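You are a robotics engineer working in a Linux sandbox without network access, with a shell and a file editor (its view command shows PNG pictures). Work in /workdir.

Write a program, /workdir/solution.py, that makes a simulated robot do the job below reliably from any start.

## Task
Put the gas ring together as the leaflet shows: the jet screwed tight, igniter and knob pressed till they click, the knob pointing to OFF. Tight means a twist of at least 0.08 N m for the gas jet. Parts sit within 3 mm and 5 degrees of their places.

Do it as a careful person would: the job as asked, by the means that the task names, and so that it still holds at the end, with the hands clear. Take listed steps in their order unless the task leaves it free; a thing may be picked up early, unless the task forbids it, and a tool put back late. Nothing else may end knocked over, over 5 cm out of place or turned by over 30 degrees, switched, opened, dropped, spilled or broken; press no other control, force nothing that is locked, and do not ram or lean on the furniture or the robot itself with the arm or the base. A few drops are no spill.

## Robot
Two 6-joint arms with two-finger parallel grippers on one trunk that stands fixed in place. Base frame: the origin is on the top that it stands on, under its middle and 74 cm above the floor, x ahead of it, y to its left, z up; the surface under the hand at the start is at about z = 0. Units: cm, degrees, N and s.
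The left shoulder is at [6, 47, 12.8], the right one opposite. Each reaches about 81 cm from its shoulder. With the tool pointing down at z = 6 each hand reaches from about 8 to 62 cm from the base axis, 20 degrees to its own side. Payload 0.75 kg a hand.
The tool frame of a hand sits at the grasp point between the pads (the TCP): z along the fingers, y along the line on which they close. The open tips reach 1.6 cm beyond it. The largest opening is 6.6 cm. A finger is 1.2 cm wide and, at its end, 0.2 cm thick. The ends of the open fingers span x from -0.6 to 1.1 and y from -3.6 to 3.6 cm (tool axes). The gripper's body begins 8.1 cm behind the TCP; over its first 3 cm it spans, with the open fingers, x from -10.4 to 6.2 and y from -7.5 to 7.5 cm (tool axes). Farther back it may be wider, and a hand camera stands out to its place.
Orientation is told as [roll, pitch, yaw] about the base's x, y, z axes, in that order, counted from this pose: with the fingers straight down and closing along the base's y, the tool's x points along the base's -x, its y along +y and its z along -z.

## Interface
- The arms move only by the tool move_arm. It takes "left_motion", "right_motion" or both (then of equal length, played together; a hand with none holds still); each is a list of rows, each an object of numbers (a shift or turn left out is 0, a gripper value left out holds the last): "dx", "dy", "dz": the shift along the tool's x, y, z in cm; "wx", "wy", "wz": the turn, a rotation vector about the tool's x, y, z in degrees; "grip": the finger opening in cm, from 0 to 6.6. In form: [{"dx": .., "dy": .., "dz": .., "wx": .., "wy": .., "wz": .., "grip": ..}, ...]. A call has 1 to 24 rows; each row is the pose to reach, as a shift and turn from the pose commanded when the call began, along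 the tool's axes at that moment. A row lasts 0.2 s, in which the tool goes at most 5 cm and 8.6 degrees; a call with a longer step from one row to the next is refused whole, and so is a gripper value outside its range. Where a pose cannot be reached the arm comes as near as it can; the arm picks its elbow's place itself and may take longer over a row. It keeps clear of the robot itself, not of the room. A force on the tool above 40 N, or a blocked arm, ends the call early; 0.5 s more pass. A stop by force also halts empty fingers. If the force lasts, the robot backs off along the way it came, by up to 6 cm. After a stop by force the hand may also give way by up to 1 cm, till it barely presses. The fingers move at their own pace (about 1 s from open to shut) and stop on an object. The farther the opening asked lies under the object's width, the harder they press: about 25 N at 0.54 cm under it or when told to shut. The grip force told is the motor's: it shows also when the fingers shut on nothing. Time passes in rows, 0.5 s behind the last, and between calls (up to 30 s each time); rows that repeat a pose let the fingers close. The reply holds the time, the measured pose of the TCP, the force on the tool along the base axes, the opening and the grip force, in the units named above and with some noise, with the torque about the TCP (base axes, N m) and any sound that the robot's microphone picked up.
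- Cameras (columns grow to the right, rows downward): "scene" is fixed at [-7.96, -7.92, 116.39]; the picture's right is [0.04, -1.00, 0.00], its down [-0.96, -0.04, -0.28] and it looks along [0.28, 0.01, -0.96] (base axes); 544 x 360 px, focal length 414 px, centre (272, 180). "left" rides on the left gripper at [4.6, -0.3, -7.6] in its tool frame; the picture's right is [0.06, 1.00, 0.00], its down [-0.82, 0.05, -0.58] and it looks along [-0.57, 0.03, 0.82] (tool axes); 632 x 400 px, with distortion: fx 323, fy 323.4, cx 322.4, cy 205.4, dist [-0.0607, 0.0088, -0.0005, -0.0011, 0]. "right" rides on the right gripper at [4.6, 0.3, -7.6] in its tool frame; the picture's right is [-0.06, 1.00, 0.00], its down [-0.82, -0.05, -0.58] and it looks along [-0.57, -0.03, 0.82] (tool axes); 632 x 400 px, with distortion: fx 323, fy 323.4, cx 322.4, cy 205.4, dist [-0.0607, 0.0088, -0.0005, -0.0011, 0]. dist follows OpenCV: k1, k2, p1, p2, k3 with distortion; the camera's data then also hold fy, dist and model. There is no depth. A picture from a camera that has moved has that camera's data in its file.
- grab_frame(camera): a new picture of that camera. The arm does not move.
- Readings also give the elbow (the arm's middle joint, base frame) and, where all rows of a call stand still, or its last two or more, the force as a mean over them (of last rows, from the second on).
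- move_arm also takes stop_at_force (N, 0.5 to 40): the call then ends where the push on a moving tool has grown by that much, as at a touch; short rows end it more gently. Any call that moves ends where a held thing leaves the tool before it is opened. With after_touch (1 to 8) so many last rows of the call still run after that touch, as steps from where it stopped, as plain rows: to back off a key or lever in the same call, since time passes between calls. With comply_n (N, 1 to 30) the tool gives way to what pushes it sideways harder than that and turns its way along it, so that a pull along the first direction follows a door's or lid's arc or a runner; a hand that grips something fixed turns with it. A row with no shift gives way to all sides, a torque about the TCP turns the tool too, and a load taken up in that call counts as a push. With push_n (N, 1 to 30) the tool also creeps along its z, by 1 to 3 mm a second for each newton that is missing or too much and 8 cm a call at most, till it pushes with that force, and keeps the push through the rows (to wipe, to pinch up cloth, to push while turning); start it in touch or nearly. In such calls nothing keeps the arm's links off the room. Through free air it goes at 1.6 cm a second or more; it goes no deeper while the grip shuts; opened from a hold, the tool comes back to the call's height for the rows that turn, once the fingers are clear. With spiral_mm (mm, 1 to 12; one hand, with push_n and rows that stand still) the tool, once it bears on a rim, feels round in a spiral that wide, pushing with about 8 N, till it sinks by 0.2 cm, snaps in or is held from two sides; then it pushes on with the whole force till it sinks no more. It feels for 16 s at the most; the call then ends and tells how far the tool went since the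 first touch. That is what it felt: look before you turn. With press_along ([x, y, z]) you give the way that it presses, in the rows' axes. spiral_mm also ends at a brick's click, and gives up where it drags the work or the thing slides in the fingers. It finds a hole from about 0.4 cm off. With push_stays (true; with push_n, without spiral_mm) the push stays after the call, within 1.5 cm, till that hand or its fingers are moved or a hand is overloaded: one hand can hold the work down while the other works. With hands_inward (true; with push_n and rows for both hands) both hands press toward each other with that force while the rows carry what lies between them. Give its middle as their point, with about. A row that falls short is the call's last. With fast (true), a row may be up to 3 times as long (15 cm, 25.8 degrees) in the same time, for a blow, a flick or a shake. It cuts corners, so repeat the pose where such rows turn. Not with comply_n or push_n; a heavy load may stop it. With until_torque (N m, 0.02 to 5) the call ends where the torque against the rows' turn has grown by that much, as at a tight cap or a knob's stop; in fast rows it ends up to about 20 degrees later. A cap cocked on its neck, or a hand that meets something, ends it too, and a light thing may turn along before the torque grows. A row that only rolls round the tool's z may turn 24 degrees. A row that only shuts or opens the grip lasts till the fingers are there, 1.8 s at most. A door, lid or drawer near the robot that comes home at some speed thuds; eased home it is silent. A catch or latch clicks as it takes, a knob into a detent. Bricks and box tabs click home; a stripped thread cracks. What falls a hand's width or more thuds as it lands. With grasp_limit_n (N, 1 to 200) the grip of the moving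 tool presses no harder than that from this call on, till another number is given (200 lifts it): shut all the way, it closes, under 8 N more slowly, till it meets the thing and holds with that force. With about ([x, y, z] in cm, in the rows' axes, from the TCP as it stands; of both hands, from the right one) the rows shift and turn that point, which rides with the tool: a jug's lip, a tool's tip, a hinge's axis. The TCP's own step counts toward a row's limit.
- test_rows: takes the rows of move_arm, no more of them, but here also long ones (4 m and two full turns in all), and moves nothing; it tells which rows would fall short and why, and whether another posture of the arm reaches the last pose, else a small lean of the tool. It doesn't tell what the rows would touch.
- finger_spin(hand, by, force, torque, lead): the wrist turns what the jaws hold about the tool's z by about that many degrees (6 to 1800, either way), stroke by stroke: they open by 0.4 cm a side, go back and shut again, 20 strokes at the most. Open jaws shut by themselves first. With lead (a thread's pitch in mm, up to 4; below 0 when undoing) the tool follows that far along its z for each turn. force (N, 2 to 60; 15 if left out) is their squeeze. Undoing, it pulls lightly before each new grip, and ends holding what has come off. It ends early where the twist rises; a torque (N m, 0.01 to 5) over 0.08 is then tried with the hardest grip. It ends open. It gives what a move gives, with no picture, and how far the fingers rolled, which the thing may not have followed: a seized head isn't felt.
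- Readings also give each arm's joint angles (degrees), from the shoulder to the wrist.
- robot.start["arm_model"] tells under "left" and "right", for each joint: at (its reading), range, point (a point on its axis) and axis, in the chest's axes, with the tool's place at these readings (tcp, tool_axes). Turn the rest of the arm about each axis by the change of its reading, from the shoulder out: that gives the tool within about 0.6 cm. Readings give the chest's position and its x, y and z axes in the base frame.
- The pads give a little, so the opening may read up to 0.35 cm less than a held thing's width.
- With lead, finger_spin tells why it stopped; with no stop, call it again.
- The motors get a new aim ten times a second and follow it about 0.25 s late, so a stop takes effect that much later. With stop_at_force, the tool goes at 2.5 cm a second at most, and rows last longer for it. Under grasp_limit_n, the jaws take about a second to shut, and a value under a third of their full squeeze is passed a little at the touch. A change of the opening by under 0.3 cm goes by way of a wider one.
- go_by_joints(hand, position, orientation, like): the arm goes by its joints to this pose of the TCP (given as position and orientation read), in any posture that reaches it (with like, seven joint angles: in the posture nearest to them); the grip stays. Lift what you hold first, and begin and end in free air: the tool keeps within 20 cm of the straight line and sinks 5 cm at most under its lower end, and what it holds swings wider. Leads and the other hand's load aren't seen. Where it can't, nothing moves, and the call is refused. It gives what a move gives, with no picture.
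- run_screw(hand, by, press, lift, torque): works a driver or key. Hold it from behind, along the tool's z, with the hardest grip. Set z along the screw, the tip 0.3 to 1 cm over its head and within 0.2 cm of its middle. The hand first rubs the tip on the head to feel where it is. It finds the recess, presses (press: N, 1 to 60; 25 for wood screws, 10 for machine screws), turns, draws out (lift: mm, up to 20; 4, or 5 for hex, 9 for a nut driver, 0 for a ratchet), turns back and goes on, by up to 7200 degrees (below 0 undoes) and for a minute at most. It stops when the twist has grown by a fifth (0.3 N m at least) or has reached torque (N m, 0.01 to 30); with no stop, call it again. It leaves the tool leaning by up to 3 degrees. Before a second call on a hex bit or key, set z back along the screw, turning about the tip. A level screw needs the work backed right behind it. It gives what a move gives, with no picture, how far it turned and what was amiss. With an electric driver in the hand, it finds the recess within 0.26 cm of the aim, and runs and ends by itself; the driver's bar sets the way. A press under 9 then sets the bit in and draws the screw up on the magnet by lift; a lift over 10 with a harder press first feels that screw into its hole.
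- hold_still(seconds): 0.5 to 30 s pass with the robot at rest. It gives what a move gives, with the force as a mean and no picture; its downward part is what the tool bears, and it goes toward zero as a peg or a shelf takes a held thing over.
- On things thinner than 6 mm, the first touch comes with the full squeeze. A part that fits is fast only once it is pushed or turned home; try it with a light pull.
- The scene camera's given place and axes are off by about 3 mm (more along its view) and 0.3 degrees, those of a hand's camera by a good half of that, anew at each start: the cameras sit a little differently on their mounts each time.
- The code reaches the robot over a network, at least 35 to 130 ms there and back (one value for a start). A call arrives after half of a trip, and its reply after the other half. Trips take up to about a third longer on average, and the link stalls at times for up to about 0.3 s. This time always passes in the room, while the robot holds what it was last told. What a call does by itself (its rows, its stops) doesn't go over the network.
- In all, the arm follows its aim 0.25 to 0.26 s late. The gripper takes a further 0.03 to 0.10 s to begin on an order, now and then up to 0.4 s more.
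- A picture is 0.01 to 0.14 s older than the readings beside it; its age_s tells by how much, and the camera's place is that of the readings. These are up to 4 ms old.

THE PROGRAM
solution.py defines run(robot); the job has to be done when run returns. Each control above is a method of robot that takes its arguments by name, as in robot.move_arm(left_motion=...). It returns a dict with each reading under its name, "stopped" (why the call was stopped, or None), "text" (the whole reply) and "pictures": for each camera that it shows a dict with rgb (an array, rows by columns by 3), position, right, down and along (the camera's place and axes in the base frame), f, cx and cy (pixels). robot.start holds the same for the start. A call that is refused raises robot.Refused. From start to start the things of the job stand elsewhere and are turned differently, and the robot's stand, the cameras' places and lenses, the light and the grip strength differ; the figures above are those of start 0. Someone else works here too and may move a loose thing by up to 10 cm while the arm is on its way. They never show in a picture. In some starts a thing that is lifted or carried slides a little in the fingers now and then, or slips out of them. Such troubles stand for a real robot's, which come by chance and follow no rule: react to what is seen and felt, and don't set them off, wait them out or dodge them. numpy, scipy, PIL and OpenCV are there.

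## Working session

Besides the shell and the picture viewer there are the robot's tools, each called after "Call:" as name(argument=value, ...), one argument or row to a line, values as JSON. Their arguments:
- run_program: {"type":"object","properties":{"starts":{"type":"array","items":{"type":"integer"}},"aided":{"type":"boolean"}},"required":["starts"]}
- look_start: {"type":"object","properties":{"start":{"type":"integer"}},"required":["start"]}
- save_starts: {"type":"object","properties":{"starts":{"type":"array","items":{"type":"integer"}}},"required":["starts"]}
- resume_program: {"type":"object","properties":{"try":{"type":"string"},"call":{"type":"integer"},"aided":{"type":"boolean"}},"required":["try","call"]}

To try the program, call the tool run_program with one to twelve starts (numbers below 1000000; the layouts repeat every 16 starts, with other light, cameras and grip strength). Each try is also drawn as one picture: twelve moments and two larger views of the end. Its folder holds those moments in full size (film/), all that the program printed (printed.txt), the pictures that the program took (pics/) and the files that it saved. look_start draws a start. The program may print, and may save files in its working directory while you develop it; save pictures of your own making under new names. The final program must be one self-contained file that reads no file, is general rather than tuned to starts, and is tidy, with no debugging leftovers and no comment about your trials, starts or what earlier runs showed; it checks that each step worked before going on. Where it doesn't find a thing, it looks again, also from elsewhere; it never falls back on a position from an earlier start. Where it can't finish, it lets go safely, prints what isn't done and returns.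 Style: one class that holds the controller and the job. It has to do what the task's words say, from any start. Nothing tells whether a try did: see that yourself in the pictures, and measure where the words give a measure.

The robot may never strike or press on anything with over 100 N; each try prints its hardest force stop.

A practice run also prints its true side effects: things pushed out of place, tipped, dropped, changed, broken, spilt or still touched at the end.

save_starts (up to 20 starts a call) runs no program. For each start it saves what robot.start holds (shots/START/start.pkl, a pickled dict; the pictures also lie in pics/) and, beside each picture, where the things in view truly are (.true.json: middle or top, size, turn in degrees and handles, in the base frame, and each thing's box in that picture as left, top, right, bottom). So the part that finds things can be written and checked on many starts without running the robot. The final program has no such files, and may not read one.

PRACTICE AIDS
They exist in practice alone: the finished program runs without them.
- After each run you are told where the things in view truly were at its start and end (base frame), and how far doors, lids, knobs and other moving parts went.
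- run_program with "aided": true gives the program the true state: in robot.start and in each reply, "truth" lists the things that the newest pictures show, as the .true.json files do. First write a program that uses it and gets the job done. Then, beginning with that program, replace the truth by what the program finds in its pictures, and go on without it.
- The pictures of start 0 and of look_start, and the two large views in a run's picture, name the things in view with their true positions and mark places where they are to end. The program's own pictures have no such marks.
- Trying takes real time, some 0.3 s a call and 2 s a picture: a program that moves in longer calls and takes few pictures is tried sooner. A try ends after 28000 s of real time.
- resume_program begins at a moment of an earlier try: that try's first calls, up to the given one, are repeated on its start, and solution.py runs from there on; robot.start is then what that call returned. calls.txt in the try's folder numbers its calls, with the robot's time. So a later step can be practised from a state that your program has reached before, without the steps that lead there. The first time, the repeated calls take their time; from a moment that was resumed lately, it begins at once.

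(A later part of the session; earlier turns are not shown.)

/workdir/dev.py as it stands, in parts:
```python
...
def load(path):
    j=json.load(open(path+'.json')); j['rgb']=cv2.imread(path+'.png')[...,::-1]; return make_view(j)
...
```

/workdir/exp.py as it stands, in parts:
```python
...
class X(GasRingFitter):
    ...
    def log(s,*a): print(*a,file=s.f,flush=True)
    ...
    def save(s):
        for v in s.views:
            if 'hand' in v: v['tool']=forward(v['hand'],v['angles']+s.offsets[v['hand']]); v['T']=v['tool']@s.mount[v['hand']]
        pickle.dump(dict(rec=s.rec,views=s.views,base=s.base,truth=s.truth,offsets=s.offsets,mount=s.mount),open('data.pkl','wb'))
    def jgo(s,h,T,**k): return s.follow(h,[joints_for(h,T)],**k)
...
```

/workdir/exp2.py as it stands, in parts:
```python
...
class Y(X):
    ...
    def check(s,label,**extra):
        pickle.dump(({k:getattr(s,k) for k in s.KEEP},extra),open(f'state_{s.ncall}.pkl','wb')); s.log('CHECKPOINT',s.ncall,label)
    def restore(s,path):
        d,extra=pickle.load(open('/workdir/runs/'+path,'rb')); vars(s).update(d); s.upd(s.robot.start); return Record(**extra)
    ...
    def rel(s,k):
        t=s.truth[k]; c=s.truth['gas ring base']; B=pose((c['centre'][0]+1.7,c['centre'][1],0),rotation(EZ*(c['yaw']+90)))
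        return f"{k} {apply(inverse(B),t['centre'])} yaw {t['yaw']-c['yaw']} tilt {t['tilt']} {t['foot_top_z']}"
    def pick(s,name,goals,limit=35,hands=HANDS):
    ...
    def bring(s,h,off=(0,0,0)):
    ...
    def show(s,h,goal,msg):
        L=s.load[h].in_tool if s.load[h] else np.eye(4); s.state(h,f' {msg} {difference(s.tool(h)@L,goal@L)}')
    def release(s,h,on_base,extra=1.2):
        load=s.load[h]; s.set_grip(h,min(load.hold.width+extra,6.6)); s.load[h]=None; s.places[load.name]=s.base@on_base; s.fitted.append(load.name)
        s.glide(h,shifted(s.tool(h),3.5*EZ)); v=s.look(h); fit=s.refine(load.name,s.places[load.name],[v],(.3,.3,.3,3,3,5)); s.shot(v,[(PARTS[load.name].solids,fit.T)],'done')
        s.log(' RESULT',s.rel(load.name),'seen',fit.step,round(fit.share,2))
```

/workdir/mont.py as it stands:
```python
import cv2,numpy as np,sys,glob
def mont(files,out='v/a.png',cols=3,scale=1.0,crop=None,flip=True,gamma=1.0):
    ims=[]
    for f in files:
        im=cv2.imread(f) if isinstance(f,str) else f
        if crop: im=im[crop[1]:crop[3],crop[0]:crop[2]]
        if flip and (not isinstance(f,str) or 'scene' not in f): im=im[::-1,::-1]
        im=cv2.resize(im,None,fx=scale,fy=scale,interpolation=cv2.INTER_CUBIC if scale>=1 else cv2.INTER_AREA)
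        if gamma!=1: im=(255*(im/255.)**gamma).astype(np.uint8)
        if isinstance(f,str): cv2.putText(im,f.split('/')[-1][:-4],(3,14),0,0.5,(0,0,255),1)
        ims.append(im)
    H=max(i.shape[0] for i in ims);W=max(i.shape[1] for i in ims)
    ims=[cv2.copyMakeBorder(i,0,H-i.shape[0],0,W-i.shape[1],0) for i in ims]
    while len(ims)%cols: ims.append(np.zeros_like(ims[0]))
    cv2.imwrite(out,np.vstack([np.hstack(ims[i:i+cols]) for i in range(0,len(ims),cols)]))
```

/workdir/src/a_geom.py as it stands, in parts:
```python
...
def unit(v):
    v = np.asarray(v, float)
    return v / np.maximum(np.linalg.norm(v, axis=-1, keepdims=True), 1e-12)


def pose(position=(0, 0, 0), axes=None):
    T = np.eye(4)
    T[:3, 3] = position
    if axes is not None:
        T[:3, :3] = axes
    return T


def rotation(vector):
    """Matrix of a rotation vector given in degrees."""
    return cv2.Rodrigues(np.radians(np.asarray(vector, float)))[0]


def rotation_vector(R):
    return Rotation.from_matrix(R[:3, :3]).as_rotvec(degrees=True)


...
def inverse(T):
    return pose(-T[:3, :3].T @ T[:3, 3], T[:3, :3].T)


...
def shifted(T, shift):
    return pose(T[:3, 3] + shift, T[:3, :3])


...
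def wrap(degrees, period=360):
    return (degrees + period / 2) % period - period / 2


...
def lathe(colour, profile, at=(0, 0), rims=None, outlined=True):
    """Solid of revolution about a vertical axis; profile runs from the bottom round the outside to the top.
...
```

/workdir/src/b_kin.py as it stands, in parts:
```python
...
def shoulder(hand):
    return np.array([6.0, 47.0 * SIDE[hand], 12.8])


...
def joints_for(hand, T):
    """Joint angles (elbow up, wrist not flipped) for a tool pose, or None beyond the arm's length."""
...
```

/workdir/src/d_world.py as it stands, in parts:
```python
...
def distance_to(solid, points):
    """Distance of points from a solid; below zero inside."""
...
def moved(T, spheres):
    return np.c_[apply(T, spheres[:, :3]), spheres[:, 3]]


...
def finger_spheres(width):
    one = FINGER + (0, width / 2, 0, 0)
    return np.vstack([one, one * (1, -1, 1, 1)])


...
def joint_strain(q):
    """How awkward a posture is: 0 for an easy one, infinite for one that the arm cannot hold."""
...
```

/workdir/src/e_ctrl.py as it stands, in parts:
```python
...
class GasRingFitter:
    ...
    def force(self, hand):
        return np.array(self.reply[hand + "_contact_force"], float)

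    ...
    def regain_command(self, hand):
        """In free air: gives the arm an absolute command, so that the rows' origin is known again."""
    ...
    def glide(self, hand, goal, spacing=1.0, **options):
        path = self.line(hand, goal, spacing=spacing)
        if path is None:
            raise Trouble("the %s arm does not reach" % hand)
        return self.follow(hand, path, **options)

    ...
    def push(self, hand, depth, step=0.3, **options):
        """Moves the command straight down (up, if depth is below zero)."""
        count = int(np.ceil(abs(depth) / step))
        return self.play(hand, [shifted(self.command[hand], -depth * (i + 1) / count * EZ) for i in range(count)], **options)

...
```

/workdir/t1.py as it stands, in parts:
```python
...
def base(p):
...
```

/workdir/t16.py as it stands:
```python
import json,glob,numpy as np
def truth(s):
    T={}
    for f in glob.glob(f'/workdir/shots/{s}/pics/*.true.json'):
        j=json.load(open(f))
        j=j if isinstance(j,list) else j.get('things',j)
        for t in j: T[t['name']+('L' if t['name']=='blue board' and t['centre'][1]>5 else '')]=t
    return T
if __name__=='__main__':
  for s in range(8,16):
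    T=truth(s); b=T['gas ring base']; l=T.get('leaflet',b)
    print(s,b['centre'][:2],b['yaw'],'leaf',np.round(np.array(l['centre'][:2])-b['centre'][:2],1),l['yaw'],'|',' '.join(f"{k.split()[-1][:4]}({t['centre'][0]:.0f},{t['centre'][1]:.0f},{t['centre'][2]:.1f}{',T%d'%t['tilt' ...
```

```bash
cd /workdir; python -c "
from mont import mont
mont([f'shots/{s}/pics/000_scene.png' for s in (0,2,9,7)],'v/a.png',2,1.3)
"; ls shots/0/pics; cat shots/0/pics/000_scene.true.json | head -c 2500; python t16.py; tail -30 runs/010_start2/log.txt
```

```text
000_left.json
000_left.png
000_left.true.json
000_right.json
000_right.png
000_right.true.json
000_scene.json
000_scene.png
000_scene.true.json
{"time_s": 0.0, "things": [{"name": "gas ring base", "centre": [35.0, -6.0, 3.8], "size": [23.0, 27.6, 7.5], "yaw": -90.0, "tilt": 0, "foot_top_z": [0.0, 7.5], "box": [227, 105, 311, 198]}, {"name": "drip bowl", "centre": [45.4, -42.7, 1.9], "size": [15.2, 15.2, 1.7], "yaw": -170.0, "tilt": 0, "foot_top_z": [1.0, 2.7], "box": [370, 98, 421, 145]}, {"name": "burner body", "centre": [17.5, -25.4, 1.7], "size": [6.0, 6.0, 3.4], "yaw": -56.0, "tilt": 0, "foot_top_z": [0.0, 3.4], "box": [327, 200, 349, 222]}, {"name": "flame crown", "centre": [22.4, -43.5, 1.7], "size": [6.0, 6.0, 1.3], "yaw": -23.0, "tilt": 0, "foot_top_z": [1.0, 2.3], "box": [390, 186, 412, 208]}, {"name": "burner cover", "centre": [25.0, -54.6, 0.9], "size": [6.0, 6.0, 1.4], "yaw": -160.0, "tilt": 5, "foot_top_z": [-0.1, 1.9], "box": [431, 181, 447, 199]}, {"name": "pan support", "centre": [41.1, 32.6, 2.9], "size": [17.5, 17.5, 4.7], "yaw": 155.0, "tilt": 3, "foot_top_z": [0.0, 5.7], "box": [112, 90, 175, 164]}, {"name": "gas jet", "centre": [23.1, 39.9, 0.8], "size": [1.7, 1.7, 1.7], "yaw": 174.0, "tilt": 89, "foot_top_z":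 [-0.4, 2.0], "box": [107, 181, 114, 188]}, {"name": "control knob", "centre": [15.4, 32.8, 1.2], "size": [3.8, 3.8, 2.4], "yaw": 121.0, "tilt": 0, "foot_top_z": [0.0, 2.4], "box": [125, 204, 139, 218]}, {"name": "blue board", "centre": [34.4, 25.1, 1.0], "size": [25.0, 30.0, 2.0], "yaw": -95.0, "tilt": 0, "foot_top_z": [0.0, 2.0], "box": [114, 111, 212, 204]}, {"name": "blue board", "centre": [33.6, -38.7, 0.5], "size": [25.0, 30.0, 1.0], "yaw": -84.0, "tilt": 0, "foot_top_z": [0.0, 1.0], "box": [336, 114, 432, 214]}, {"name": "leaflet", "centre": [61.6, -3.4, 13.3], "size": [42.0, 19.3, 26.5], "yaw": -92.0, "tilt": 0, "foot_top_z": [0.0, 26.5], "box": [186, 0, 348, 102]}]}8 [28.3, -6.3] -92.0 leaf [0. 0.] -92.0 | bowl(39,-47,1.9) body(21,-49,2.7) crow(24,-31,1.7) cove(14,-25,1.4,T19) supp(37,30,2.9,T3) jet(33,10,0.9) knob(11,14,1.2) boar(30,25,1.0) boar(29,-38,0.5)
9 [35.0, -6.0] -90.0 leaf [25.5  0. ] -90.0 | bowl(45,-46,1.9) body(25,-27,2.7) crow(10,-15,0.7) cove(20,-41,0.9,T5) supp(44,26,3.4) knob(26,35,2.2) boar(37,-36,0.5) boar(37,25,1.0)
10 [35.0, 4.0] -90.0 leaf [25.7 -3.9] -89.0 | bowl(32,-19,1.9) body(13,-26,1.7) crow(18,-15,1.2,T12) cove(24,-41,1.7) supp(39,31,3.4) jet(20,27,1.9) knob(21,44,2.2) boar(35,33,1.0) boar(34,-26,0.5)
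11 [33.7, -6.4] -92.0 leaf [26.8  0.4] -90.0 | bowl(38,-30,1.9) body(31,-53,1.7) crow(20,-32,1.6,T19) cove(22,-52,0.9,T5) supp(40,26,3.4) knob(25,36,2.2) boar(36,-36,0.5) boar(36,28,1.0)
12 [35.0, -1.0] -90.0 leaf [26.5  0.4] -91.0 | bowl(40,-23,1.9) body(18,-29,1.7) crow(14,-14,0.7) cove(18,-38,0.7) supp(36,28,3.4) jet(18,14,0.9) knob(25,48,1.2) boar(36,-30,0.5) boar(34,31,1.0)
13 [35.0, 9.0] -90.0 leaf [25.5  0. ] -90.0 | bowl(45,-25,1.9) body(16,-22,1.7) crow(31,-33,1.7) cove(21,-7,0.7) supp(41,40,3.4) jet(16,35,0.9) igni(38,26,1.7) knob(22,39,2.2) boar(37,42,1.0) boar(36,-20,0.5)
14 [35.0, -5.8] -92.0 leaf [26.5  0.3] -92.0 | bowl(48,-41,1.9) body(30,-29,2.7) crow(19,-36,1.6,T19) cove(32,-47,1.7) supp(42,28,2.9,T3) jet(40,12,1.9) knob(18,38,1.2) boar(35,-36,0.5) boar(34,24,1.0)
15 [33.8, 8.3] -91.0 leaf [27.4  1.4] -88.0 | bowl(52,-28,1.9) body(18,-17,1.7) crow(30,-11,1.7) cove(25,-36,1.7) supp(38,36,3.4) jet(22,29,1.9) igni(23,54,0.5,T90) knob(16,27,1.2) boar(37,-22,0.5) boar(34,38,1.0)
#141  pressed [-0.01 -0.08  0.1   0.68 -0.38 -0.29] F [2.  5.1 1.8] w 5.84 32.9
burner body [0.  0.  6.3] yaw 14.0 tilt 0 [4.6, 8.0]
 RESULT burner body [0.  0.  6.3] yaw 14.0 tilt 0 [4.6, 8.0] seen [ 0.06 -0.13  0.11 -0.22 -0.01  0.  ] 0.97
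CHECKPOINT 144 burner body done
PICK flame crown right yaw 105 tilt -15 cost 1.0034196171891552
 seen 0.4235785434346674 [ -0.24  -0.28  -0.29 -10.08  -6.91   0.06] [0.02 0.01 0.04 0.83 1.06 4.99] 0.53
#148  down [ 0.11  0.05  2.26 -0.27  0.11  0.55] F [ 0.  -2.6  0.1] w 6.58 0.1
#149  down [ 0.05  0.01  1.61 -0.47 -0.28  0.02] F [0.5 0.3 0.3] w 6.58 0.1
#150  down [ 0.01  0.19  1.   -0.14 -0.2  -0.44] F [0.2 1.4 0.8] w 6.58 0.0
#151  down [ 0.07  0.02  0.18  0.12  0.03 -0.05] F [1.1 0.2 1.7] w 6.58 0.1
#152  shut [-0.11 -0.01 -0.14  0.02  0.14 -0.01] F [-0.3 -0.1  5.2] w 5.91 32.7
#153  lifted [ 0.1   0.11 -0.06  0.38 -0.05 -0.3 ] F [ 0.3  0.1 -2.9] w 5.88 32.1
 inhand [ 0.18  0.04 -0.24 -3.4  -2.88  1.49] [0.   0.   0.01 0.49 0.17 1.9 ] 0.93 13
#157  low2.80 [-0.03 -0.13  1.76 -0.9   0.46 -0.22] F [-2.8 -5.7 -1.8] w 5.85 30.6
 load [ 0.11 -0.    0.05  1.3   0.24 -0.51] [(np.float64(0.92), 176), (np.float64(0.81), 75), (np.float64(0.4), 12), (np.float64(0.5), 28), (np.float64(0.6), 30), (np.float64(0.97), 73)] base [ 0.06 -0.16  0.06 -0.37 -0.02 -0.01] [0.01 0.02 0.02] 
  off [-0.11 -0.16  1.58 -1.23 -0.73 -0.02] flame crown [-0.1 -0.1  9.6] yaw -28.0 tilt 2 [8.8, 10.4]
#159  low2.10 [-0.08  0.08  2.19  0.01  0.1   0.1 ] F [ 0.8  2.  -1.7] w 5.85 30.2
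#160  low1.60 [ 0.1   0.08  2.17  0.58 -0.07  0.2 ] F [ 3.7  4.8 -1.5] w 5.85 30.6
 load [ 0.   -0.    0.01  0.01  0.07 -0.01] [(np.float64(0.9), 171), (np.float64(0.93), 75), (np.float64(0.56), 15), (np.float64(0.37), 14), (np.float64(0.76), 38), (np.float64(0.68), 49)] base [ 0.08 -0.06  0.08 -0.17 -0.01 -0.22] [0.01 0.02 0.02] 
  off [ 0.12  0.05  2.15  0.29 -0.12  0.37] flame crown [ 0.1  0.1 10.1] yaw -28.0 tilt 0 [9.4, 10.7]
#162  low1.25 [-0.14  0.12  1.05 -0.32 -0.09  0.47] F [1.  0.  0.2] w 5.85 31.2
#163  low0.95 [-0.11  0.05  0.56 -0.14  0.15  0.04] F [ 3.9  8.  -0.5] w 5.85 30.7
#164  low0.70 [-0.01 -0.04  0.63 -0.11  0.24 -0.13] F [ 1.3  3.8 -1.8] w 5.85 30.7
CHECKPOINT 164 flame crown above
#165  pressed [-0.01 -0.06  0.12  0.08  0.18 -0.02] F [4.4 7.  0.2] w 5.85 31.0
flame crown [0.  0.  8.1] yaw -29.0 tilt 0 [7.4, 8.7]
#166  pressed [ 0.01 -0.05  0.11  0.5  -0.16 -0.06] F [3.  5.6 3.3] w 5.85 30.8
flame crown [0.1 0.  8.1] yaw -29.0 tilt 0 [7.4, 8.7]
 RESULT flame crown [0.1 0.  8.1] yaw -29.0 tilt 0 [7.4, 8.7] seen [ 0.13 -0.07  0.21 -0.04 -0.22 -0.  ] 0.83
CHECKPOINT 169 flame crown done
```

View /workdir/v/a.png

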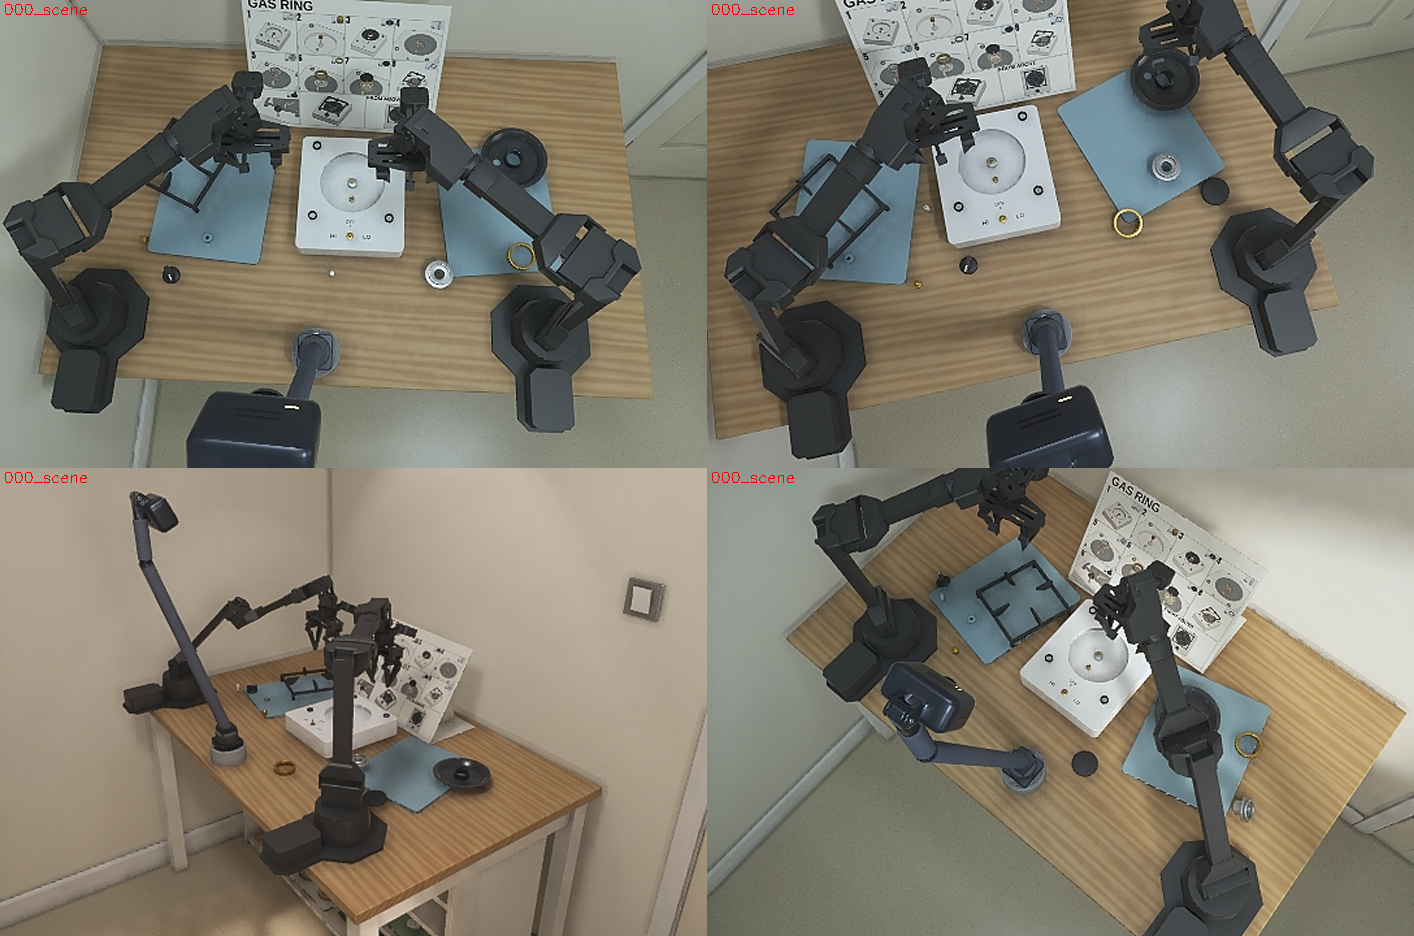

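```bash
cd /workdir; cat > solution.py <<'EOF'
import sys; sys.path.insert(0,'/workdir')
from exp2 import *
def run(robot):
    s=Y(robot); e=s.restore('010_start2/state_169.pkl')
    try:
        for name in ('burner cover','pan support','control knob'):
            part=PARTS[name]
            h=s.pick(name,[s.base@pose(part.seat)])
            s.check(name+' picked',h=h)
            goal,on=s.bring(h)
            s.check(name+' above',h=h,goal=goal,on=on)
            s.glide(h,shifted(goal,.1*EZ),spacing=.4); s.show(h,goal,'down'); s.log(s.rel(name))
            n=0
            for i in range(2 if name!='control knob' else 8):
                s.push(h,.3); n+=1; s.show(h,goal,'pushed'); s.log(s.rel(name))
                if 'snap' in s.reply['text'] or s.force(h)[2]>22: break
            s.push(h,-.3*n); s.show(h,goal,'relieved')
            s.release(h,on)
            s.check(name+' done')
    finally: s.save()
EOF
```

```text
(no output)
```

Call:
resume_program(
  try="010_start2",
  call=169,
  aided=true,
)

```text
start 2: the program crashed; ended at 371 s after 7 calls; force stops 0; side effects: none; picture: runs/013_start2/film.png
truly, at the start (base frame, cm): gas ring base middle [35.0, 4.0, 3.8], turned -90.0 degrees; drip bowl middle [48.7, -36.3, 1.9], turned 149.0 degrees; burner body middle [28.7, -31.5, 2.7], turned -65.0 degrees; flame crown middle [19.1, -21.1, 1.3], turned 148.0 degrees; burner cover middle [22.0, -40.8, 0.7], turned -102.0 degrees; pan support middle [34.4, 39.1, 3.4], turned 126.0 degrees; gas jet middle [15.7, 24.0, 0.9], turned -134.0 degrees; igniter middle [30.8, 19.3, 1.7], turned -6.0 degrees; control knob middle [17.4, 13.1, 1.2], turned 66.0 degrees; blue board middle [37.1, -28.2, 0.5], turned -72.0 degrees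; leaflet middle [60.5, 4.0, 13.3], turned -90.0 degrees; blue board middle [33.9, 34.4, 1.0], turned -106.0 degrees
truly, at the end (base frame, cm): gas ring base middle [35.0, 4.0, 3.8], turned -90.0 degrees; drip bowl middle [36.8, 3.9, 5.5], turned -94.0 degrees; burner body middle [36.7, 4.0, 6.3], turned -76.0 degrees; flame crown middle [36.8, 4.0, 8.1], turned -121.0 degrees; burner cover middle [22.0, -40.8, 0.7], turned -102.0 degrees; pan support middle [34.4, 39.1, 3.4], turned 126.0 degrees; gas jet middle [36.7, 4.0, 6.5], turned -110.0 degrees; control knob middle [17.4, 13.1, 1.2], turned 66.0 degrees; blue board middle [37.1, -28.2, 0.5], turned -72.0 degrees; blue board middle [33.9, 34.4, 1.0], turned -106.0 degrees
Traceback (most recent call last):
  File "solution.py", line 8, in run
    h=s.pick(name,[s.base@pose(part.seat)])
  File "/workdir/exp2.py", line 37, in pick
    up=s.way_up(T); s.glide(h,shifted(T,1.9*up)); s.steer(h,shifted(T,1.7*up),(0,0,1),.08,.4); s.glide(h,T,spacing=.5); s.show(h,T,'down'); s.steer(h,T,(0,0,1),.08,.12,3); s.show(h,T,'down')
                                                                                                                                            ~~~~~~~^^^^^^^^^^^^^^^^^^^^^^^
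  File "/tmp/_all_1000.py", line 794, in steer
    raise Trouble("the %s hand met something" % hand)
dev.Trouble: the right hand met something
```

```bash
cd /workdir; d=$(ls -d runs/* | tail -1); echo $d; cat $d/log.txt; ls $d
```

```text
runs/013_start2
PICK burner cover right yaw 60 tilt -15 cost 1.3679353371429606
 seen 0.2539215907691639 [-0.67 -0.18 -0.01 -0.02 -0.05  0.  ] [0.01 0.01 0.02 0.28 0.28 5.  ] 0.77
    #175 t=370.1 ["right hand out of reach, approached as far as the arm can: row 4 (row 4: the arm would meet the robot's body; short by 0.6 cm and 0.0 degrees)"]
#175  down [ 0.16  0.1   0.72  0.11  0.06 -0.13] F [-0.1  0.6  1.9] w 6.58 0.0
    #176 t=370.9 ["right hand out of reach, approached as far as the arm can: row 1 (row 1: the arm would meet the robot's body; short by 0.4 cm and 1.0 degrees)"]
calls.txt
data.pkl
film
film.png
log.txt
o172_hover.jpg
pics
printed.txt
solution.py
```

```bash
cd /workdir; cat > solution.py <<'EOF'
import sys; sys.path.insert(0,'/workdir')
from exp2 import *
def run(robot):
    s=Y(robot); h='right'; s.regain_command(h)
    s.jgo('left',TT((35,41,22)))
    s.jgo(h,TT((35,-41,22)))
    def rows(Ts):
        out=[]
        for T in Ts:
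            l=inverse(s.command[h])@T; out.append(dict(zip(("dx","dy","dz","wx","wy","wz"),map(float,np.r_[l[:3,3],rotation_vector(l)]))))
        return out
    import time
    for yaw in (0,60,120):
        t=time.time()
        r=robot.test_rows(right_motion=rows([pose((6+d,-47,2),rotation(yaw*EZ)@TOOL_DOWN) for d in np.arange(26,8,-1.5)]))
        s.log(yaw,time.time()-t,{k:v for k,v in r.items()})
EOF
```

```text
(no output)
```

Call:
run_program(
  starts=[2],
  aided=true,
)

```text
start 2: the program ran to its end; ended at 5 s after 6 calls; force stops 0; side effects: none; picture: runs/014_start2/film.png
truly, at the start (base frame, cm): gas ring base middle [35.0, 4.0, 3.8], turned -90.0 degrees; drip bowl middle [48.7, -36.3, 1.9], turned 149.0 degrees; burner body middle [28.7, -31.5, 2.7], turned -65.0 degrees; flame crown middle [19.1, -21.1, 1.3], turned 148.0 degrees; burner cover middle [22.0, -40.8, 0.7], turned -102.0 degrees; pan support middle [34.4, 39.1, 3.4], turned 126.0 degrees; gas jet middle [15.7, 24.0, 0.9], turned -134.0 degrees; igniter middle [30.8, 19.3, 1.7], turned -6.0 degrees; control knob middle [17.4, 13.1, 1.2], turned 66.0 degrees; blue board middle [37.1, -28.2, 0.5], turned -72.0 degrees; leaflet middle [60.5, 4.0, 13.3], turned -90.0 degrees; blue board middle [33.9, 34.4, 1.0], turned -106.0 degrees
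truly, at the end (base frame, cm): gas ring base middle [35.0, 4.0, 3.8], turned -90.0 degrees; drip bowl middle [48.7, -36.3, 1.9], turned 149.0 degrees; burner body middle [28.7, -31.5, 2.7], turned -65.0 degrees; flame crown middle [19.1, -21.1, 1.3], turned 148.0 degrees; burner cover middle [22.0, -40.8, 0.7], turned -102.0 degrees; pan support middle [34.4, 39.1, 3.4], turned 126.0 degrees; gas jet middle [15.7, 24.0, 0.9], turned -134.0 degrees; igniter middle [30.8, 19.3, 1.7], turned -6.0 degrees; control knob middle [17.4, 13.1, 1.2], turned 66.0 degrees; blue board middle [33.9, 34.4, 1.0], turned -106.0 degrees; blue board middle [37.1, -28.2, 0.5], turned -72.0 degrees
```

```bash
cd /workdir; d=$(ls -d runs/* | tail -1); echo $d; cat $d/log.txt | cut -c1-1500
```

```text
runs/014_start2
0 0.32714247703552246 {'stopped': None, 'text': "right hand would fall short: row 10, 11, 12 (row 10: the arm would meet the robot's body; short by 1.3 cm and 0.0 degrees; no clear posture reaches the last pose from here)", 'right hand would fall short': "row 10, 11, 12 (row 10: the arm would meet the robot's body; short by 1.3 cm and 0.0 degrees; no clear posture reaches the last pose from here)", 'truth': [{'name': 'gas ring base', 'centre': [35.0, 4.0, 3.8], 'size': [23.0, 27.6, 7.5], 'yaw': -90.0, 'tilt': 0, 'foot_top_z': [0.0, 7.5]}, {'name': 'drip bowl', 'centre': [48.7, -36.3, 1.9], 'size': [15.2, 15.2, 1.7], 'yaw': 149.0, 'tilt': 0, 'foot_top_z': [1.0, 2.7]}, {'name': 'burner body', 'centre': [28.7, -31.5, 2.7], 'size': [6.0, 6.0, 3.4], 'yaw': -65.0, 'tilt': 0, 'foot_top_z': [1.0, 4.4]}, {'name': 'flame crown', 'centre': [19.1, -21.1, 1.3], 'size': [6.0, 6.0, 1.3], 'yaw': 148.0, 'tilt': 13, 'foot_top_z': [-0.1, 2.6]}, {'name': 'burner cover', 'centre': [22.0, -40.8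, 0.7], 'size': [6.0, 6.0, 1.4], 'yaw': -102.0, 'tilt': 0, 'foot_top_z': [0.0, 1.4]}, {'name': 'pan support', 'centre': [34.4, 39.1, 3.4], 'size': [17.5, 17.5, 4.7], 'yaw': 126.0, 'tilt': 0, 'foot_top_z': [1.0, 5.7]}, {'name': 'gas jet', 'centre': [15.7, 24.0, 0.9], 'size': [1.7, 1.7, 1.7], 'yaw': -134.0, 'tilt': 0, 'foot_top_z': [0.0, 1.7]}, {'name': 'igniter', 'centre': [30.8, 19.3, 1.7], 'size': [1.0, 1.0, 3.4], 'yaw': -6.0, 'tilt': 0, 'foot_top_z': [0.0, 3.5]}, {'name': 'control knob', 'centre': [17.4, 1
60 0.39198875427246094 {'stopped': None, 'text': "right hand would fall short: row 8, 9, 10, 11, 12 (row 8: the arm would meet the robot's body; short by 1.7 cm and 0.0 degrees; no clear posture reaches the last pose from here)", 'right hand would fall short': "row 8, 9, 10, 11, 12 (row 8: the arm would meet the robot's body; short by 1.7 cm and 0.0 degrees; no clear posture reaches the last pose from here)", 'truth': [{'name': 'gas ring base', 'centre': [35.0, 4.0, 3.8], 'size': [23.0, 27.6, 7.5], 'yaw': -90.0, 'tilt': 0, 'foot_top_z': [0.0, 7.5]}, {'name': 'drip bowl', 'centre': [48.7, -36.3, 1.9], 'size': [15.2, 15.2, 1.7], 'yaw': 149.0, 'tilt': 0, 'foot_top_z': [1.0, 2.7]}, {'name': 'burner body', 'centre': [28.7, -31.5, 2.7], 'size': [6.0, 6.0, 3.4], 'yaw': -65.0, 'tilt': 0, 'foot_top_z': [1.0, 4.4]}, {'name': 'flame crown', 'centre': [19.1, -21.1, 1.3], 'size': [6.0, 6.0, 1.3], 'yaw': 148.0, 'tilt': 13, 'foot_top_z': [-0.1, 2.6]}, {'name': 'burner cover', 'centre': [22.0, -40.8, 0.7], 'size': [6.0, 6.0, 1.4], 'yaw': -102.0, 'tilt': 0, 'foot_top_z': [0.0, 1.4]}, {'name': 'pan support', 'centre': [34.4, 39.1, 3.4], 'size': [17.5, 17.5, 4.7], 'yaw': 126.0, 'tilt': 0, 'foot_top_z': [1.0, 5.7]}, {'name': 'gas jet', 'centre': [15.7, 24.0, 0.9], 'size': [1.7, 1.7, 1.7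], 'yaw': -134.0, 'tilt': 0, 'foot_top_z': [0.0, 1.7]}, {'name': 'igniter', 'centre': [30.8, 19.3, 1.7], 'size': [1.0, 1.0, 3.4], 'yaw': -6.0, 'tilt': 0, 'foot_top_z': [0.0, 3.5]}, {'name': 'control knob', 'centre
120 0.9095110893249512 {'stopped': None, 'text': "right hand would fall short: row 7, 8, 9, 10, 11, 12 (row 7: the arm would meet the robot's body; short by 0.5 cm and 0.0 degrees; no clear posture reaches the last pose from here)", 'right hand would fall short': "row 7, 8, 9, 10, 11, 12 (row 7: the arm would meet the robot's body; short by 0.5 cm and 0.0 degrees; no clear posture reaches the last pose from here)", 'truth': [{'name': 'gas ring base', 'centre': [35.0, 4.0, 3.8], 'size': [23.0, 27.6, 7.5], 'yaw': -90.0, 'tilt': 0, 'foot_top_z': [0.0, 7.5]}, {'name': 'drip bowl', 'centre': [48.7, -36.3, 1.9], 'size': [15.2, 15.2, 1.7], 'yaw': 149.0, 'tilt': 0, 'foot_top_z': [1.0, 2.7]}, {'name': 'burner body', 'centre': [28.7, -31.5, 2.7], 'size': [6.0, 6.0, 3.4], 'yaw': -65.0, 'tilt': 0, 'foot_top_z': [1.0, 4.4]}, {'name': 'flame crown', 'centre': [19.1, -21.1, 1.3], 'size': [6.0, 6.0, 1.3], 'yaw': 148.0, 'tilt': 13, 'foot_top_z': [-0.1, 2.6]}, {'name': 'burner cover', 'centre': [22.0, -40.8, 0.7], 'size': [6.0, 6.0, 1.4], 'yaw': -102.0, 'tilt': 0, 'foot_top_z': [0.0, 1.4]}, {'name': 'pan support', 'centre': [34.4, 39.1, 3.4], 'size': [17.5, 17.5, 4.7], 'yaw': 126.0, 'tilt': 0, 'foot_top_z': [1.0, 5.7]}, {'name': 'gas jet', 'centre': [15.7, 24.0, 0.9], 'size': [1.7, 1.7, 1.7], 'yaw': -134.0, 'tilt': 0, 'foot_top_z': [0.0, 1.7]}, {'name': 'igniter', 'centre': [30.8, 19.3, 1.7], 'size': [1.0, 1.0, 3.4], 'yaw': -6.0, 'tilt': 0, 'foot_top_z': [0.0, 3.5]}, {'name': 'control knob', '
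```

```bash
cd /workdir; cat > solution.py <<'EOF'
import sys; sys.path.insert(0,'/workdir')
from exp2 import *
def run(robot):
    s=Y(robot); h='right'; s.regain_command(h)
    s.jgo('left',TT((35,47,22)))
    s.jgo(h,TT((35,-35,22)))
    def rows(Ts):
        out=[]
        for T in Ts:
            l=inverse(s.command[h])@T; out.append(dict(zip(("dx","dy","dz","wx","wy","wz"),map(float,np.r_[l[:3,3],rotation_vector(l)]))))
        return out
    rng=np.random.default_rng(0); D=[]
    while len(D)<420:
        mast=len(D)>=300
        az=rng.uniform(-70,10) if mast else rng.uniform(-30,95); c=np.array([0,0,0.]) if mast else shoulder(h)*(1,1,0)
        z=rng.choice([1.8,1.8,3,6,12,22]); yaw=az*(not mast)+rng.uniform(-150,150); tilt=rng.choice([0,0,-15,15,-30,30,-50,50])
        R=rotation(yaw*EZ)@rotation(tilt*EY)@TOOL_DOWN; way=rotation(az*EZ)@EX
        Ts=[pose(c+d*way+z*EZ,R) for d in np.arange(30,4,-2.)]
        Ts=[T for T in Ts if joint_strain(joints_for(h,T))<np.inf]
        if len(Ts)<8: continue
        try: r=robot.test_rows(right_motion=rows(Ts))
        except robot.Refused as e: s.log('refused',e); continue
        D.append((mast,az,z,yaw,tilt,Ts,r['text']))
    pickle.dump(D,open('D.pkl','wb'))
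EOF
```

```text
(no output)
```

Call:
run_program(
  starts=[2],
)

```text
start 2: the program ran to its end; ended at 46 s after 423 calls; force stops 0; side effects: none; picture: runs/015_start2/film.png
truly, at the start (base frame, cm): gas ring base middle [35.0, 4.0, 3.8], turned -90.0 degrees; drip bowl middle [48.7, -36.3, 1.9], turned 149.0 degrees; burner body middle [28.7, -31.5, 2.7], turned -65.0 degrees; flame crown middle [19.1, -21.1, 1.3], turned 148.0 degrees; burner cover middle [22.0, -40.8, 0.7], turned -102.0 degrees; pan support middle [34.4, 39.1, 3.4], turned 126.0 degrees; gas jet middle [15.7, 24.0, 0.9], turned -134.0 degrees; igniter middle [30.8, 19.3, 1.7], turned -6.0 degrees; control knob middle [17.4, 13.1, 1.2], turned 66.0 degrees; blue board middle [37.1, -28.2, 0.5], turned -72.0 degrees; leaflet middle [60.5, 4.0, 13.3], turned -90.0 degrees; blue board middle [33.9, 34.4, 1.0], turned -106.0 degrees
truly, at the end (base frame, cm): gas ring base middle [35.0, 4.0, 3.8], turned -90.0 degrees; drip bowl middle [48.7, -36.3, 1.9], turned 149.0 degrees; burner body middle [28.7, -31.5, 2.7], turned -65.0 degrees; flame crown middle [19.1, -21.1, 1.3], turned 148.0 degrees; burner cover middle [22.0, -40.8, 0.7], turned -102.0 degrees; pan support middle [34.4, 39.1, 3.4], turned 126.0 degrees; gas jet middle [15.7, 24.0, 0.9], turned -134.0 degrees; igniter middle [30.8, 19.3, 1.7], turned -6.0 degrees; control knob middle [17.4, 13.1, 1.2], turned 66.0 degrees; blue board middle [37.1, -28.2, 0.5], turned -72.0 degrees; blue board middle [33.9, 34.4, 1.0], turned -106.0 degrees
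```

```bash
cd /workdir; d=$(ls -d runs/* | tail -1); echo $d; head -5 $d/log.txt | cut -c1-300; cat > t21.py <<'EOF'
from dev import *
import collections
D=pickle.load(open('runs/015_start2/D.pkl','rb')); B=[]
print(collections.Counter((d[0],re.sub(r'[\d.]+|, ','',d[6])[:120]) for d in D).most_common(12))
for mast,az,z,yaw,tilt,Ts,text in D:
    m=re.search(r"\(row (\d+): the arm would meet the robot's body; short by ([\d.]+) cm and ([\d.]+)",text)
    if m and int(m[1])>1:
        i=int(m[1])-1; way=unit(Ts[i-1][:3,3]-Ts[i][:3,3]); T=shifted(Ts[i],way*min(float(m[2]),2.)); B.append((mast,az,z,yaw,tilt,T,float(m[2]),float(m[3])))
pickle.dump(B,open('B.pkl','wb'))
for mast in (0,1):
  for z in (1.8,3,6,12,22):
    print(mast,z,' '.join(f"[{b[1]:.0f} {wrap(b[3]-b[1]):.0f} {b[4]}: {np.hypot(*(b[5][:2,3]-(0 if mast else shoulder('right')[:2]))):.1f}]" for b in sorted([b for b in B if b[0]==mast and b[2]==z and b[4]==0],key=lambda b:wrap(b[3]-b[1]))))
EOF
python t21.py
```

```text
runs/015_start2
[((False, "right hand would fall short: row  (row : the arm would meet the robot's body; short by  cm and  degrees; no clear postur"), 219), ((True, "right hand would fall short: row  (row : the arm would meet the robot's body; short by  cm and  degrees; no clear postur"), 64), ((False, 'every row is in reach'), 57), ((True, 'every row is in reach'), 34), ((True, 'right hand would fall short: row  (row : joint  at its end ( is at the shoulder); short by  cm and  degrees; no clear po'), 19), ((False, 'right hand would fall short: row  (row : joint  at its end ( is at the shoulder); short by  cm and  degrees; no clear po'), 18), ((False, 'right hand would fall short: row  (row : joint  at its end ( is at the shoulder); short by  cm and  degrees; another pos'), 6), ((True, 'right hand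 would fall short: row  (row : joint  at its end ( is at the shoulder); short by  cm and  degrees; another pos'), 3)]
0 1.8 [2 -145 0: 16.6] [82 -140 0: 16.6] [81 -113 0: 16.9] [-28 -102 0: 18.0] [18 -62 0: 17.9] [-18 -53 0: 18.0] [61 -44 0: 17.5] [65 -36 0: 16.9] [61 -31 0: 16.6] [44 33 0: 16.0] [81 37 0: 16.6] [48 56 0: 17.8] [87 69 0: 17.3] [41 80 0: 18.0] [34 84 0: 17.9] [-21 111 0: 18.0]
0 3 [14 -65 0: 17.9] [39 -34 0: 16.8] [-12 -20 0: 15.6] [88 4 0: 13.9] [24 49 0: 17.9] [40 64 0: 18.4] [41 82 0: 18.0]
0 6 [46 -115 0: 16.9] [-3 -112 0: 16.0] [29 -40 0: 15.5] [17 -27 0: 14.0] [-11 -20 0: 14.5] [12 -15 0: 13.5] [-21 22 0: 13.7] [75 50 0: 15.8] [77 69 0: 16.0] [-27 115 0: 17.3]
0 12 [70 -134 0: 9.1] [82 -105 0: 9.9] [65 -76 0: 10.0] [67 -61 0: 9.7] [45 -48 0: 9.4] [14 -32 0: 8.7] [42 8 0: 7.5] [8 45 0: 9.7] [-11 71 0: 10.0] [76 74 0: 10.0] [18 79 0: 10.0] [-18 91 0: 10.0] [27 93 0: 10.0] [14 129 0: 9.1]
0 22 
1 1.8 [-42 -173 0: 12.5] [-25 -53 0: 10.5] [-32 -37 0: 9.0] [-27 -19 0: 8.4] [-22 -18 0: 8.4] [-7 42 0: 9.6] [-25 67 0: 11.3] [-20 101 0: 11.1] [-5 113 0: 11.1] [-43 172 0: 12.5]
1 3 [-8 -71 0: 10.6] [-21 62 0: 10.5]
1 6 [3 29 0: 7.2] [-22 50 0: 8.6] [-49 153 0: 6.4] [-67 167 0: 10.0] [-64 170 0: 10.9]
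1 12 
1 22 
```

```bash
cd /workdir; cat > t22.py <<'EOF'
from dev import *
B=pickle.load(open('B.pkl','rb')); h='right'
S=np.vstack([HAND_BODY,finger_spheres(6.6)])
for mast in (0,1):
    Bs=[b for b in B if b[0]==mast and b[7]<2 and b[6]<2.05]; at=(0,0) if mast else shoulder(h)[:2]
    sp=[moved(b[5],S) for b in Bs]
    def gaps(x):
        so=lathe('r',[(0,-5),(x[0],-5),(x[0],x[1]),(x[2],x[3]),(0,x[3])],at)
        return np.array([(distance_to(so,p[:,:3])-p[:,3]).min() for p in sp])
    f=least_squares(gaps,[9,8,6,14.],loss='soft_l1',f_scale=.3,diff_step=.02); g=gaps(f.x)
    print(mast,len(Bs),f.x,np.percentile(g,[0,2,10,50,90,98,100]))
    for i in np.argsort(-g)[:8]: print('   ',np.round(Bs[i][1:5],0),round(wrap(Bs[i][3]-Bs[i][1])),round(g[i],1),round(np.hypot(*(Bs[i][5][:2,3]-at)),1))
    for i in np.argsort(g)[:6]: print('  -',np.round(Bs[i][1:5],0),round(wrap(Bs[i][3]-Bs[i][1])),round(g[i],1),round(np.hypot(*(Bs[i][5][:2,3]-at)),1))
D=pickle.load(open('runs/015_start2/D.pkl','rb'))
for d in D:
    m=re.search(r"\(row (\d+): joint (\d+)",d[6])
    if m: print(m[2],joints_for(h,d[5][int(m[1])-1]).round(),end=' ')
EOF
python t22.py
```

```text
0 184 [10.89  8.64 -5.61 16.21] [-2.03 -1.53 -0.75 -0.01  0.57  1.19  1.93]
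    [ 42.  12.  -8. -50.] -50 1.9 15.1
    [ 28.  12.  83. -50.] 54 1.8 14.5
    [ 59.  12. 112. -50.] 53 1.7 14.5
    [  6.  12.  22. -30.] 16 1.5 11.5
    [ 55.  12.  78. -50.] 23 1.0 16.6
    [ 15.  12. -39. -30.] -53 1.0 12.5
    [14.  6. 67. 30.] 53 0.9 15.8
    [ -7.   3. -98.  30.] -91 0.8 18.4
  - [ 80.   2.  33. -30.] -47 -2.0 19.5
  - [  2.   2.  45. -50.] 43 -1.9 22.0
  - [ 80.   2. 130. -50.] 50 -1.9 21.5
  - [ 79.   2.  81. -15.] 2 -1.6 18.6
  - [ 71.   2.   8. -30.] -63 -1.5 19.6
  - [ 11.   2.  57. -30.] 46 -1.4 20.6
1 56 [-14.23  13.75   4.72  13.8 ] [-3.44 -3.4  -1.7  -0.37  0.95  6.86  7.48]
    [-15.  22. -30. -50.] -15 7.5 11.1
    [-70.  22. -38. -30.] 32 6.9 8.5
    [-67.  22. -23. -30.] 44 6.5 7.7
    [-66.   2.   7.  50.] 73 4.1 9.8
    [-43.   2. 131.  30.] 173 1.6 19.1
    [  4.   2. -31. -50.] -36 1.0 17.1
    [-64.   2.  90.  30.] 154 0.9 15.4
    [-64.   6. 107.   0.] 170 0.8 10.9
  - [-47.   2. -68. -50.] -21 -3.4 14.9
  - [-42.   2. 145.   0.] -173 -3.4 12.5
  - [-43.   2. 129.   0.] 172 -3.4 12.5
  - [  0.   6. -36. -30.] -36 -2.5 10.4
  - [-41.   6.   1. -30.] 43 -2.5 10.9
  - [ -8.   3. -79.   0.] -71 -1.7 10.6
6 [  53.  -15.  128.  -11.   55. -138.] 6 [107.   6. 150. -86.  47. -32.] 6 [  53.   18.  115.   19.   72. -151.] 6 [  88.   -7.  119.    0.   68. -109.] 6 [  35.    4.  129.    0.   47. -145.] 6 [  32.    4.   91.   16.  110. -147.] 6 [ 88.   1. 135. -22.  40. -99.] 6 [  77.  -19.  113.  -10.   75. -139.] 6 [  46.   33.  100.   18.   95. -163.] 6 [  82.   -1.  138.  -19.   34. -123.] 6 [ 94.   3. 132. -21.  44. -84.] 6 [106.   9. 130. -37.  55. -53.] 6 [  26.   33.   99.   16.   96. -165.] 6 [  42.    2.  128.    0.   49. -143.] 6 [  84.   -9.  103.   14.   91. -109.] 6 [120.  -4. 149. -77.  48. -48.] 6 [  52.    4.  129.    0.   47.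 -130.] 6 [  65.   -8.  135.  -13.   42. -135.] 6 [ 80. -10. 123. -16.  64. -96.] 6 [  71.   -3.  137.  -17.   36. -125.] 6 [108. -19. 116. -30.  76. -99.] 6 [  52.   20.  111.   14.   76. -159.] 6 [  72.    4.  129.    0.   47. -124.] 6 [  75.    7.  108.   19.   89. -143.] 6 [  68.   -2.  139.    5.   57. -165.] 6 [  61.   52.   53.    5.  105. -171.] 6 [  64.   28.   94.   -8.   45. -154.] 6 [  52.   32.  100.   12.   96. -168.] 6 [  71.    1.  135.   -5.   29. -167.] 6 [  81.   11.   77.    0.   92. -172.] 6 [  61.   33.   74.    0.   73. -167.] 6 [  59.   12.   76.    0.   92. -167.] 6 [  65.   29.   88.    0.   64. -170.] 6 [  54.   40.   76.   10.   93. -161.] 6 [  69.   23.  101.   -3.   41. -172.] 6 [  63.   -3.  100.  -11.   55. -158.] 6 [  79.  -17.  131.   -3.   52. -168.] 6 [  60.   43.   57.    3.   94. -167.] 6 [  56.   43.   62.    8.  104. -164.] 6 [  65.   49.   53.    0.   78. -172.] 6 [  81.  -35.  128.  -24.   69. -125.] 6 [  72.   28.   97.    6.   84. -171.] 6 [  65.    4.  119.    0.   57. -171.] 6 [  72.  -12.  148.    0.   44. -163.] 6 [  61.  -13.  125.    0.   68. -158.] 6 [  65.   50.   42.    0.   88. -157.] 
```

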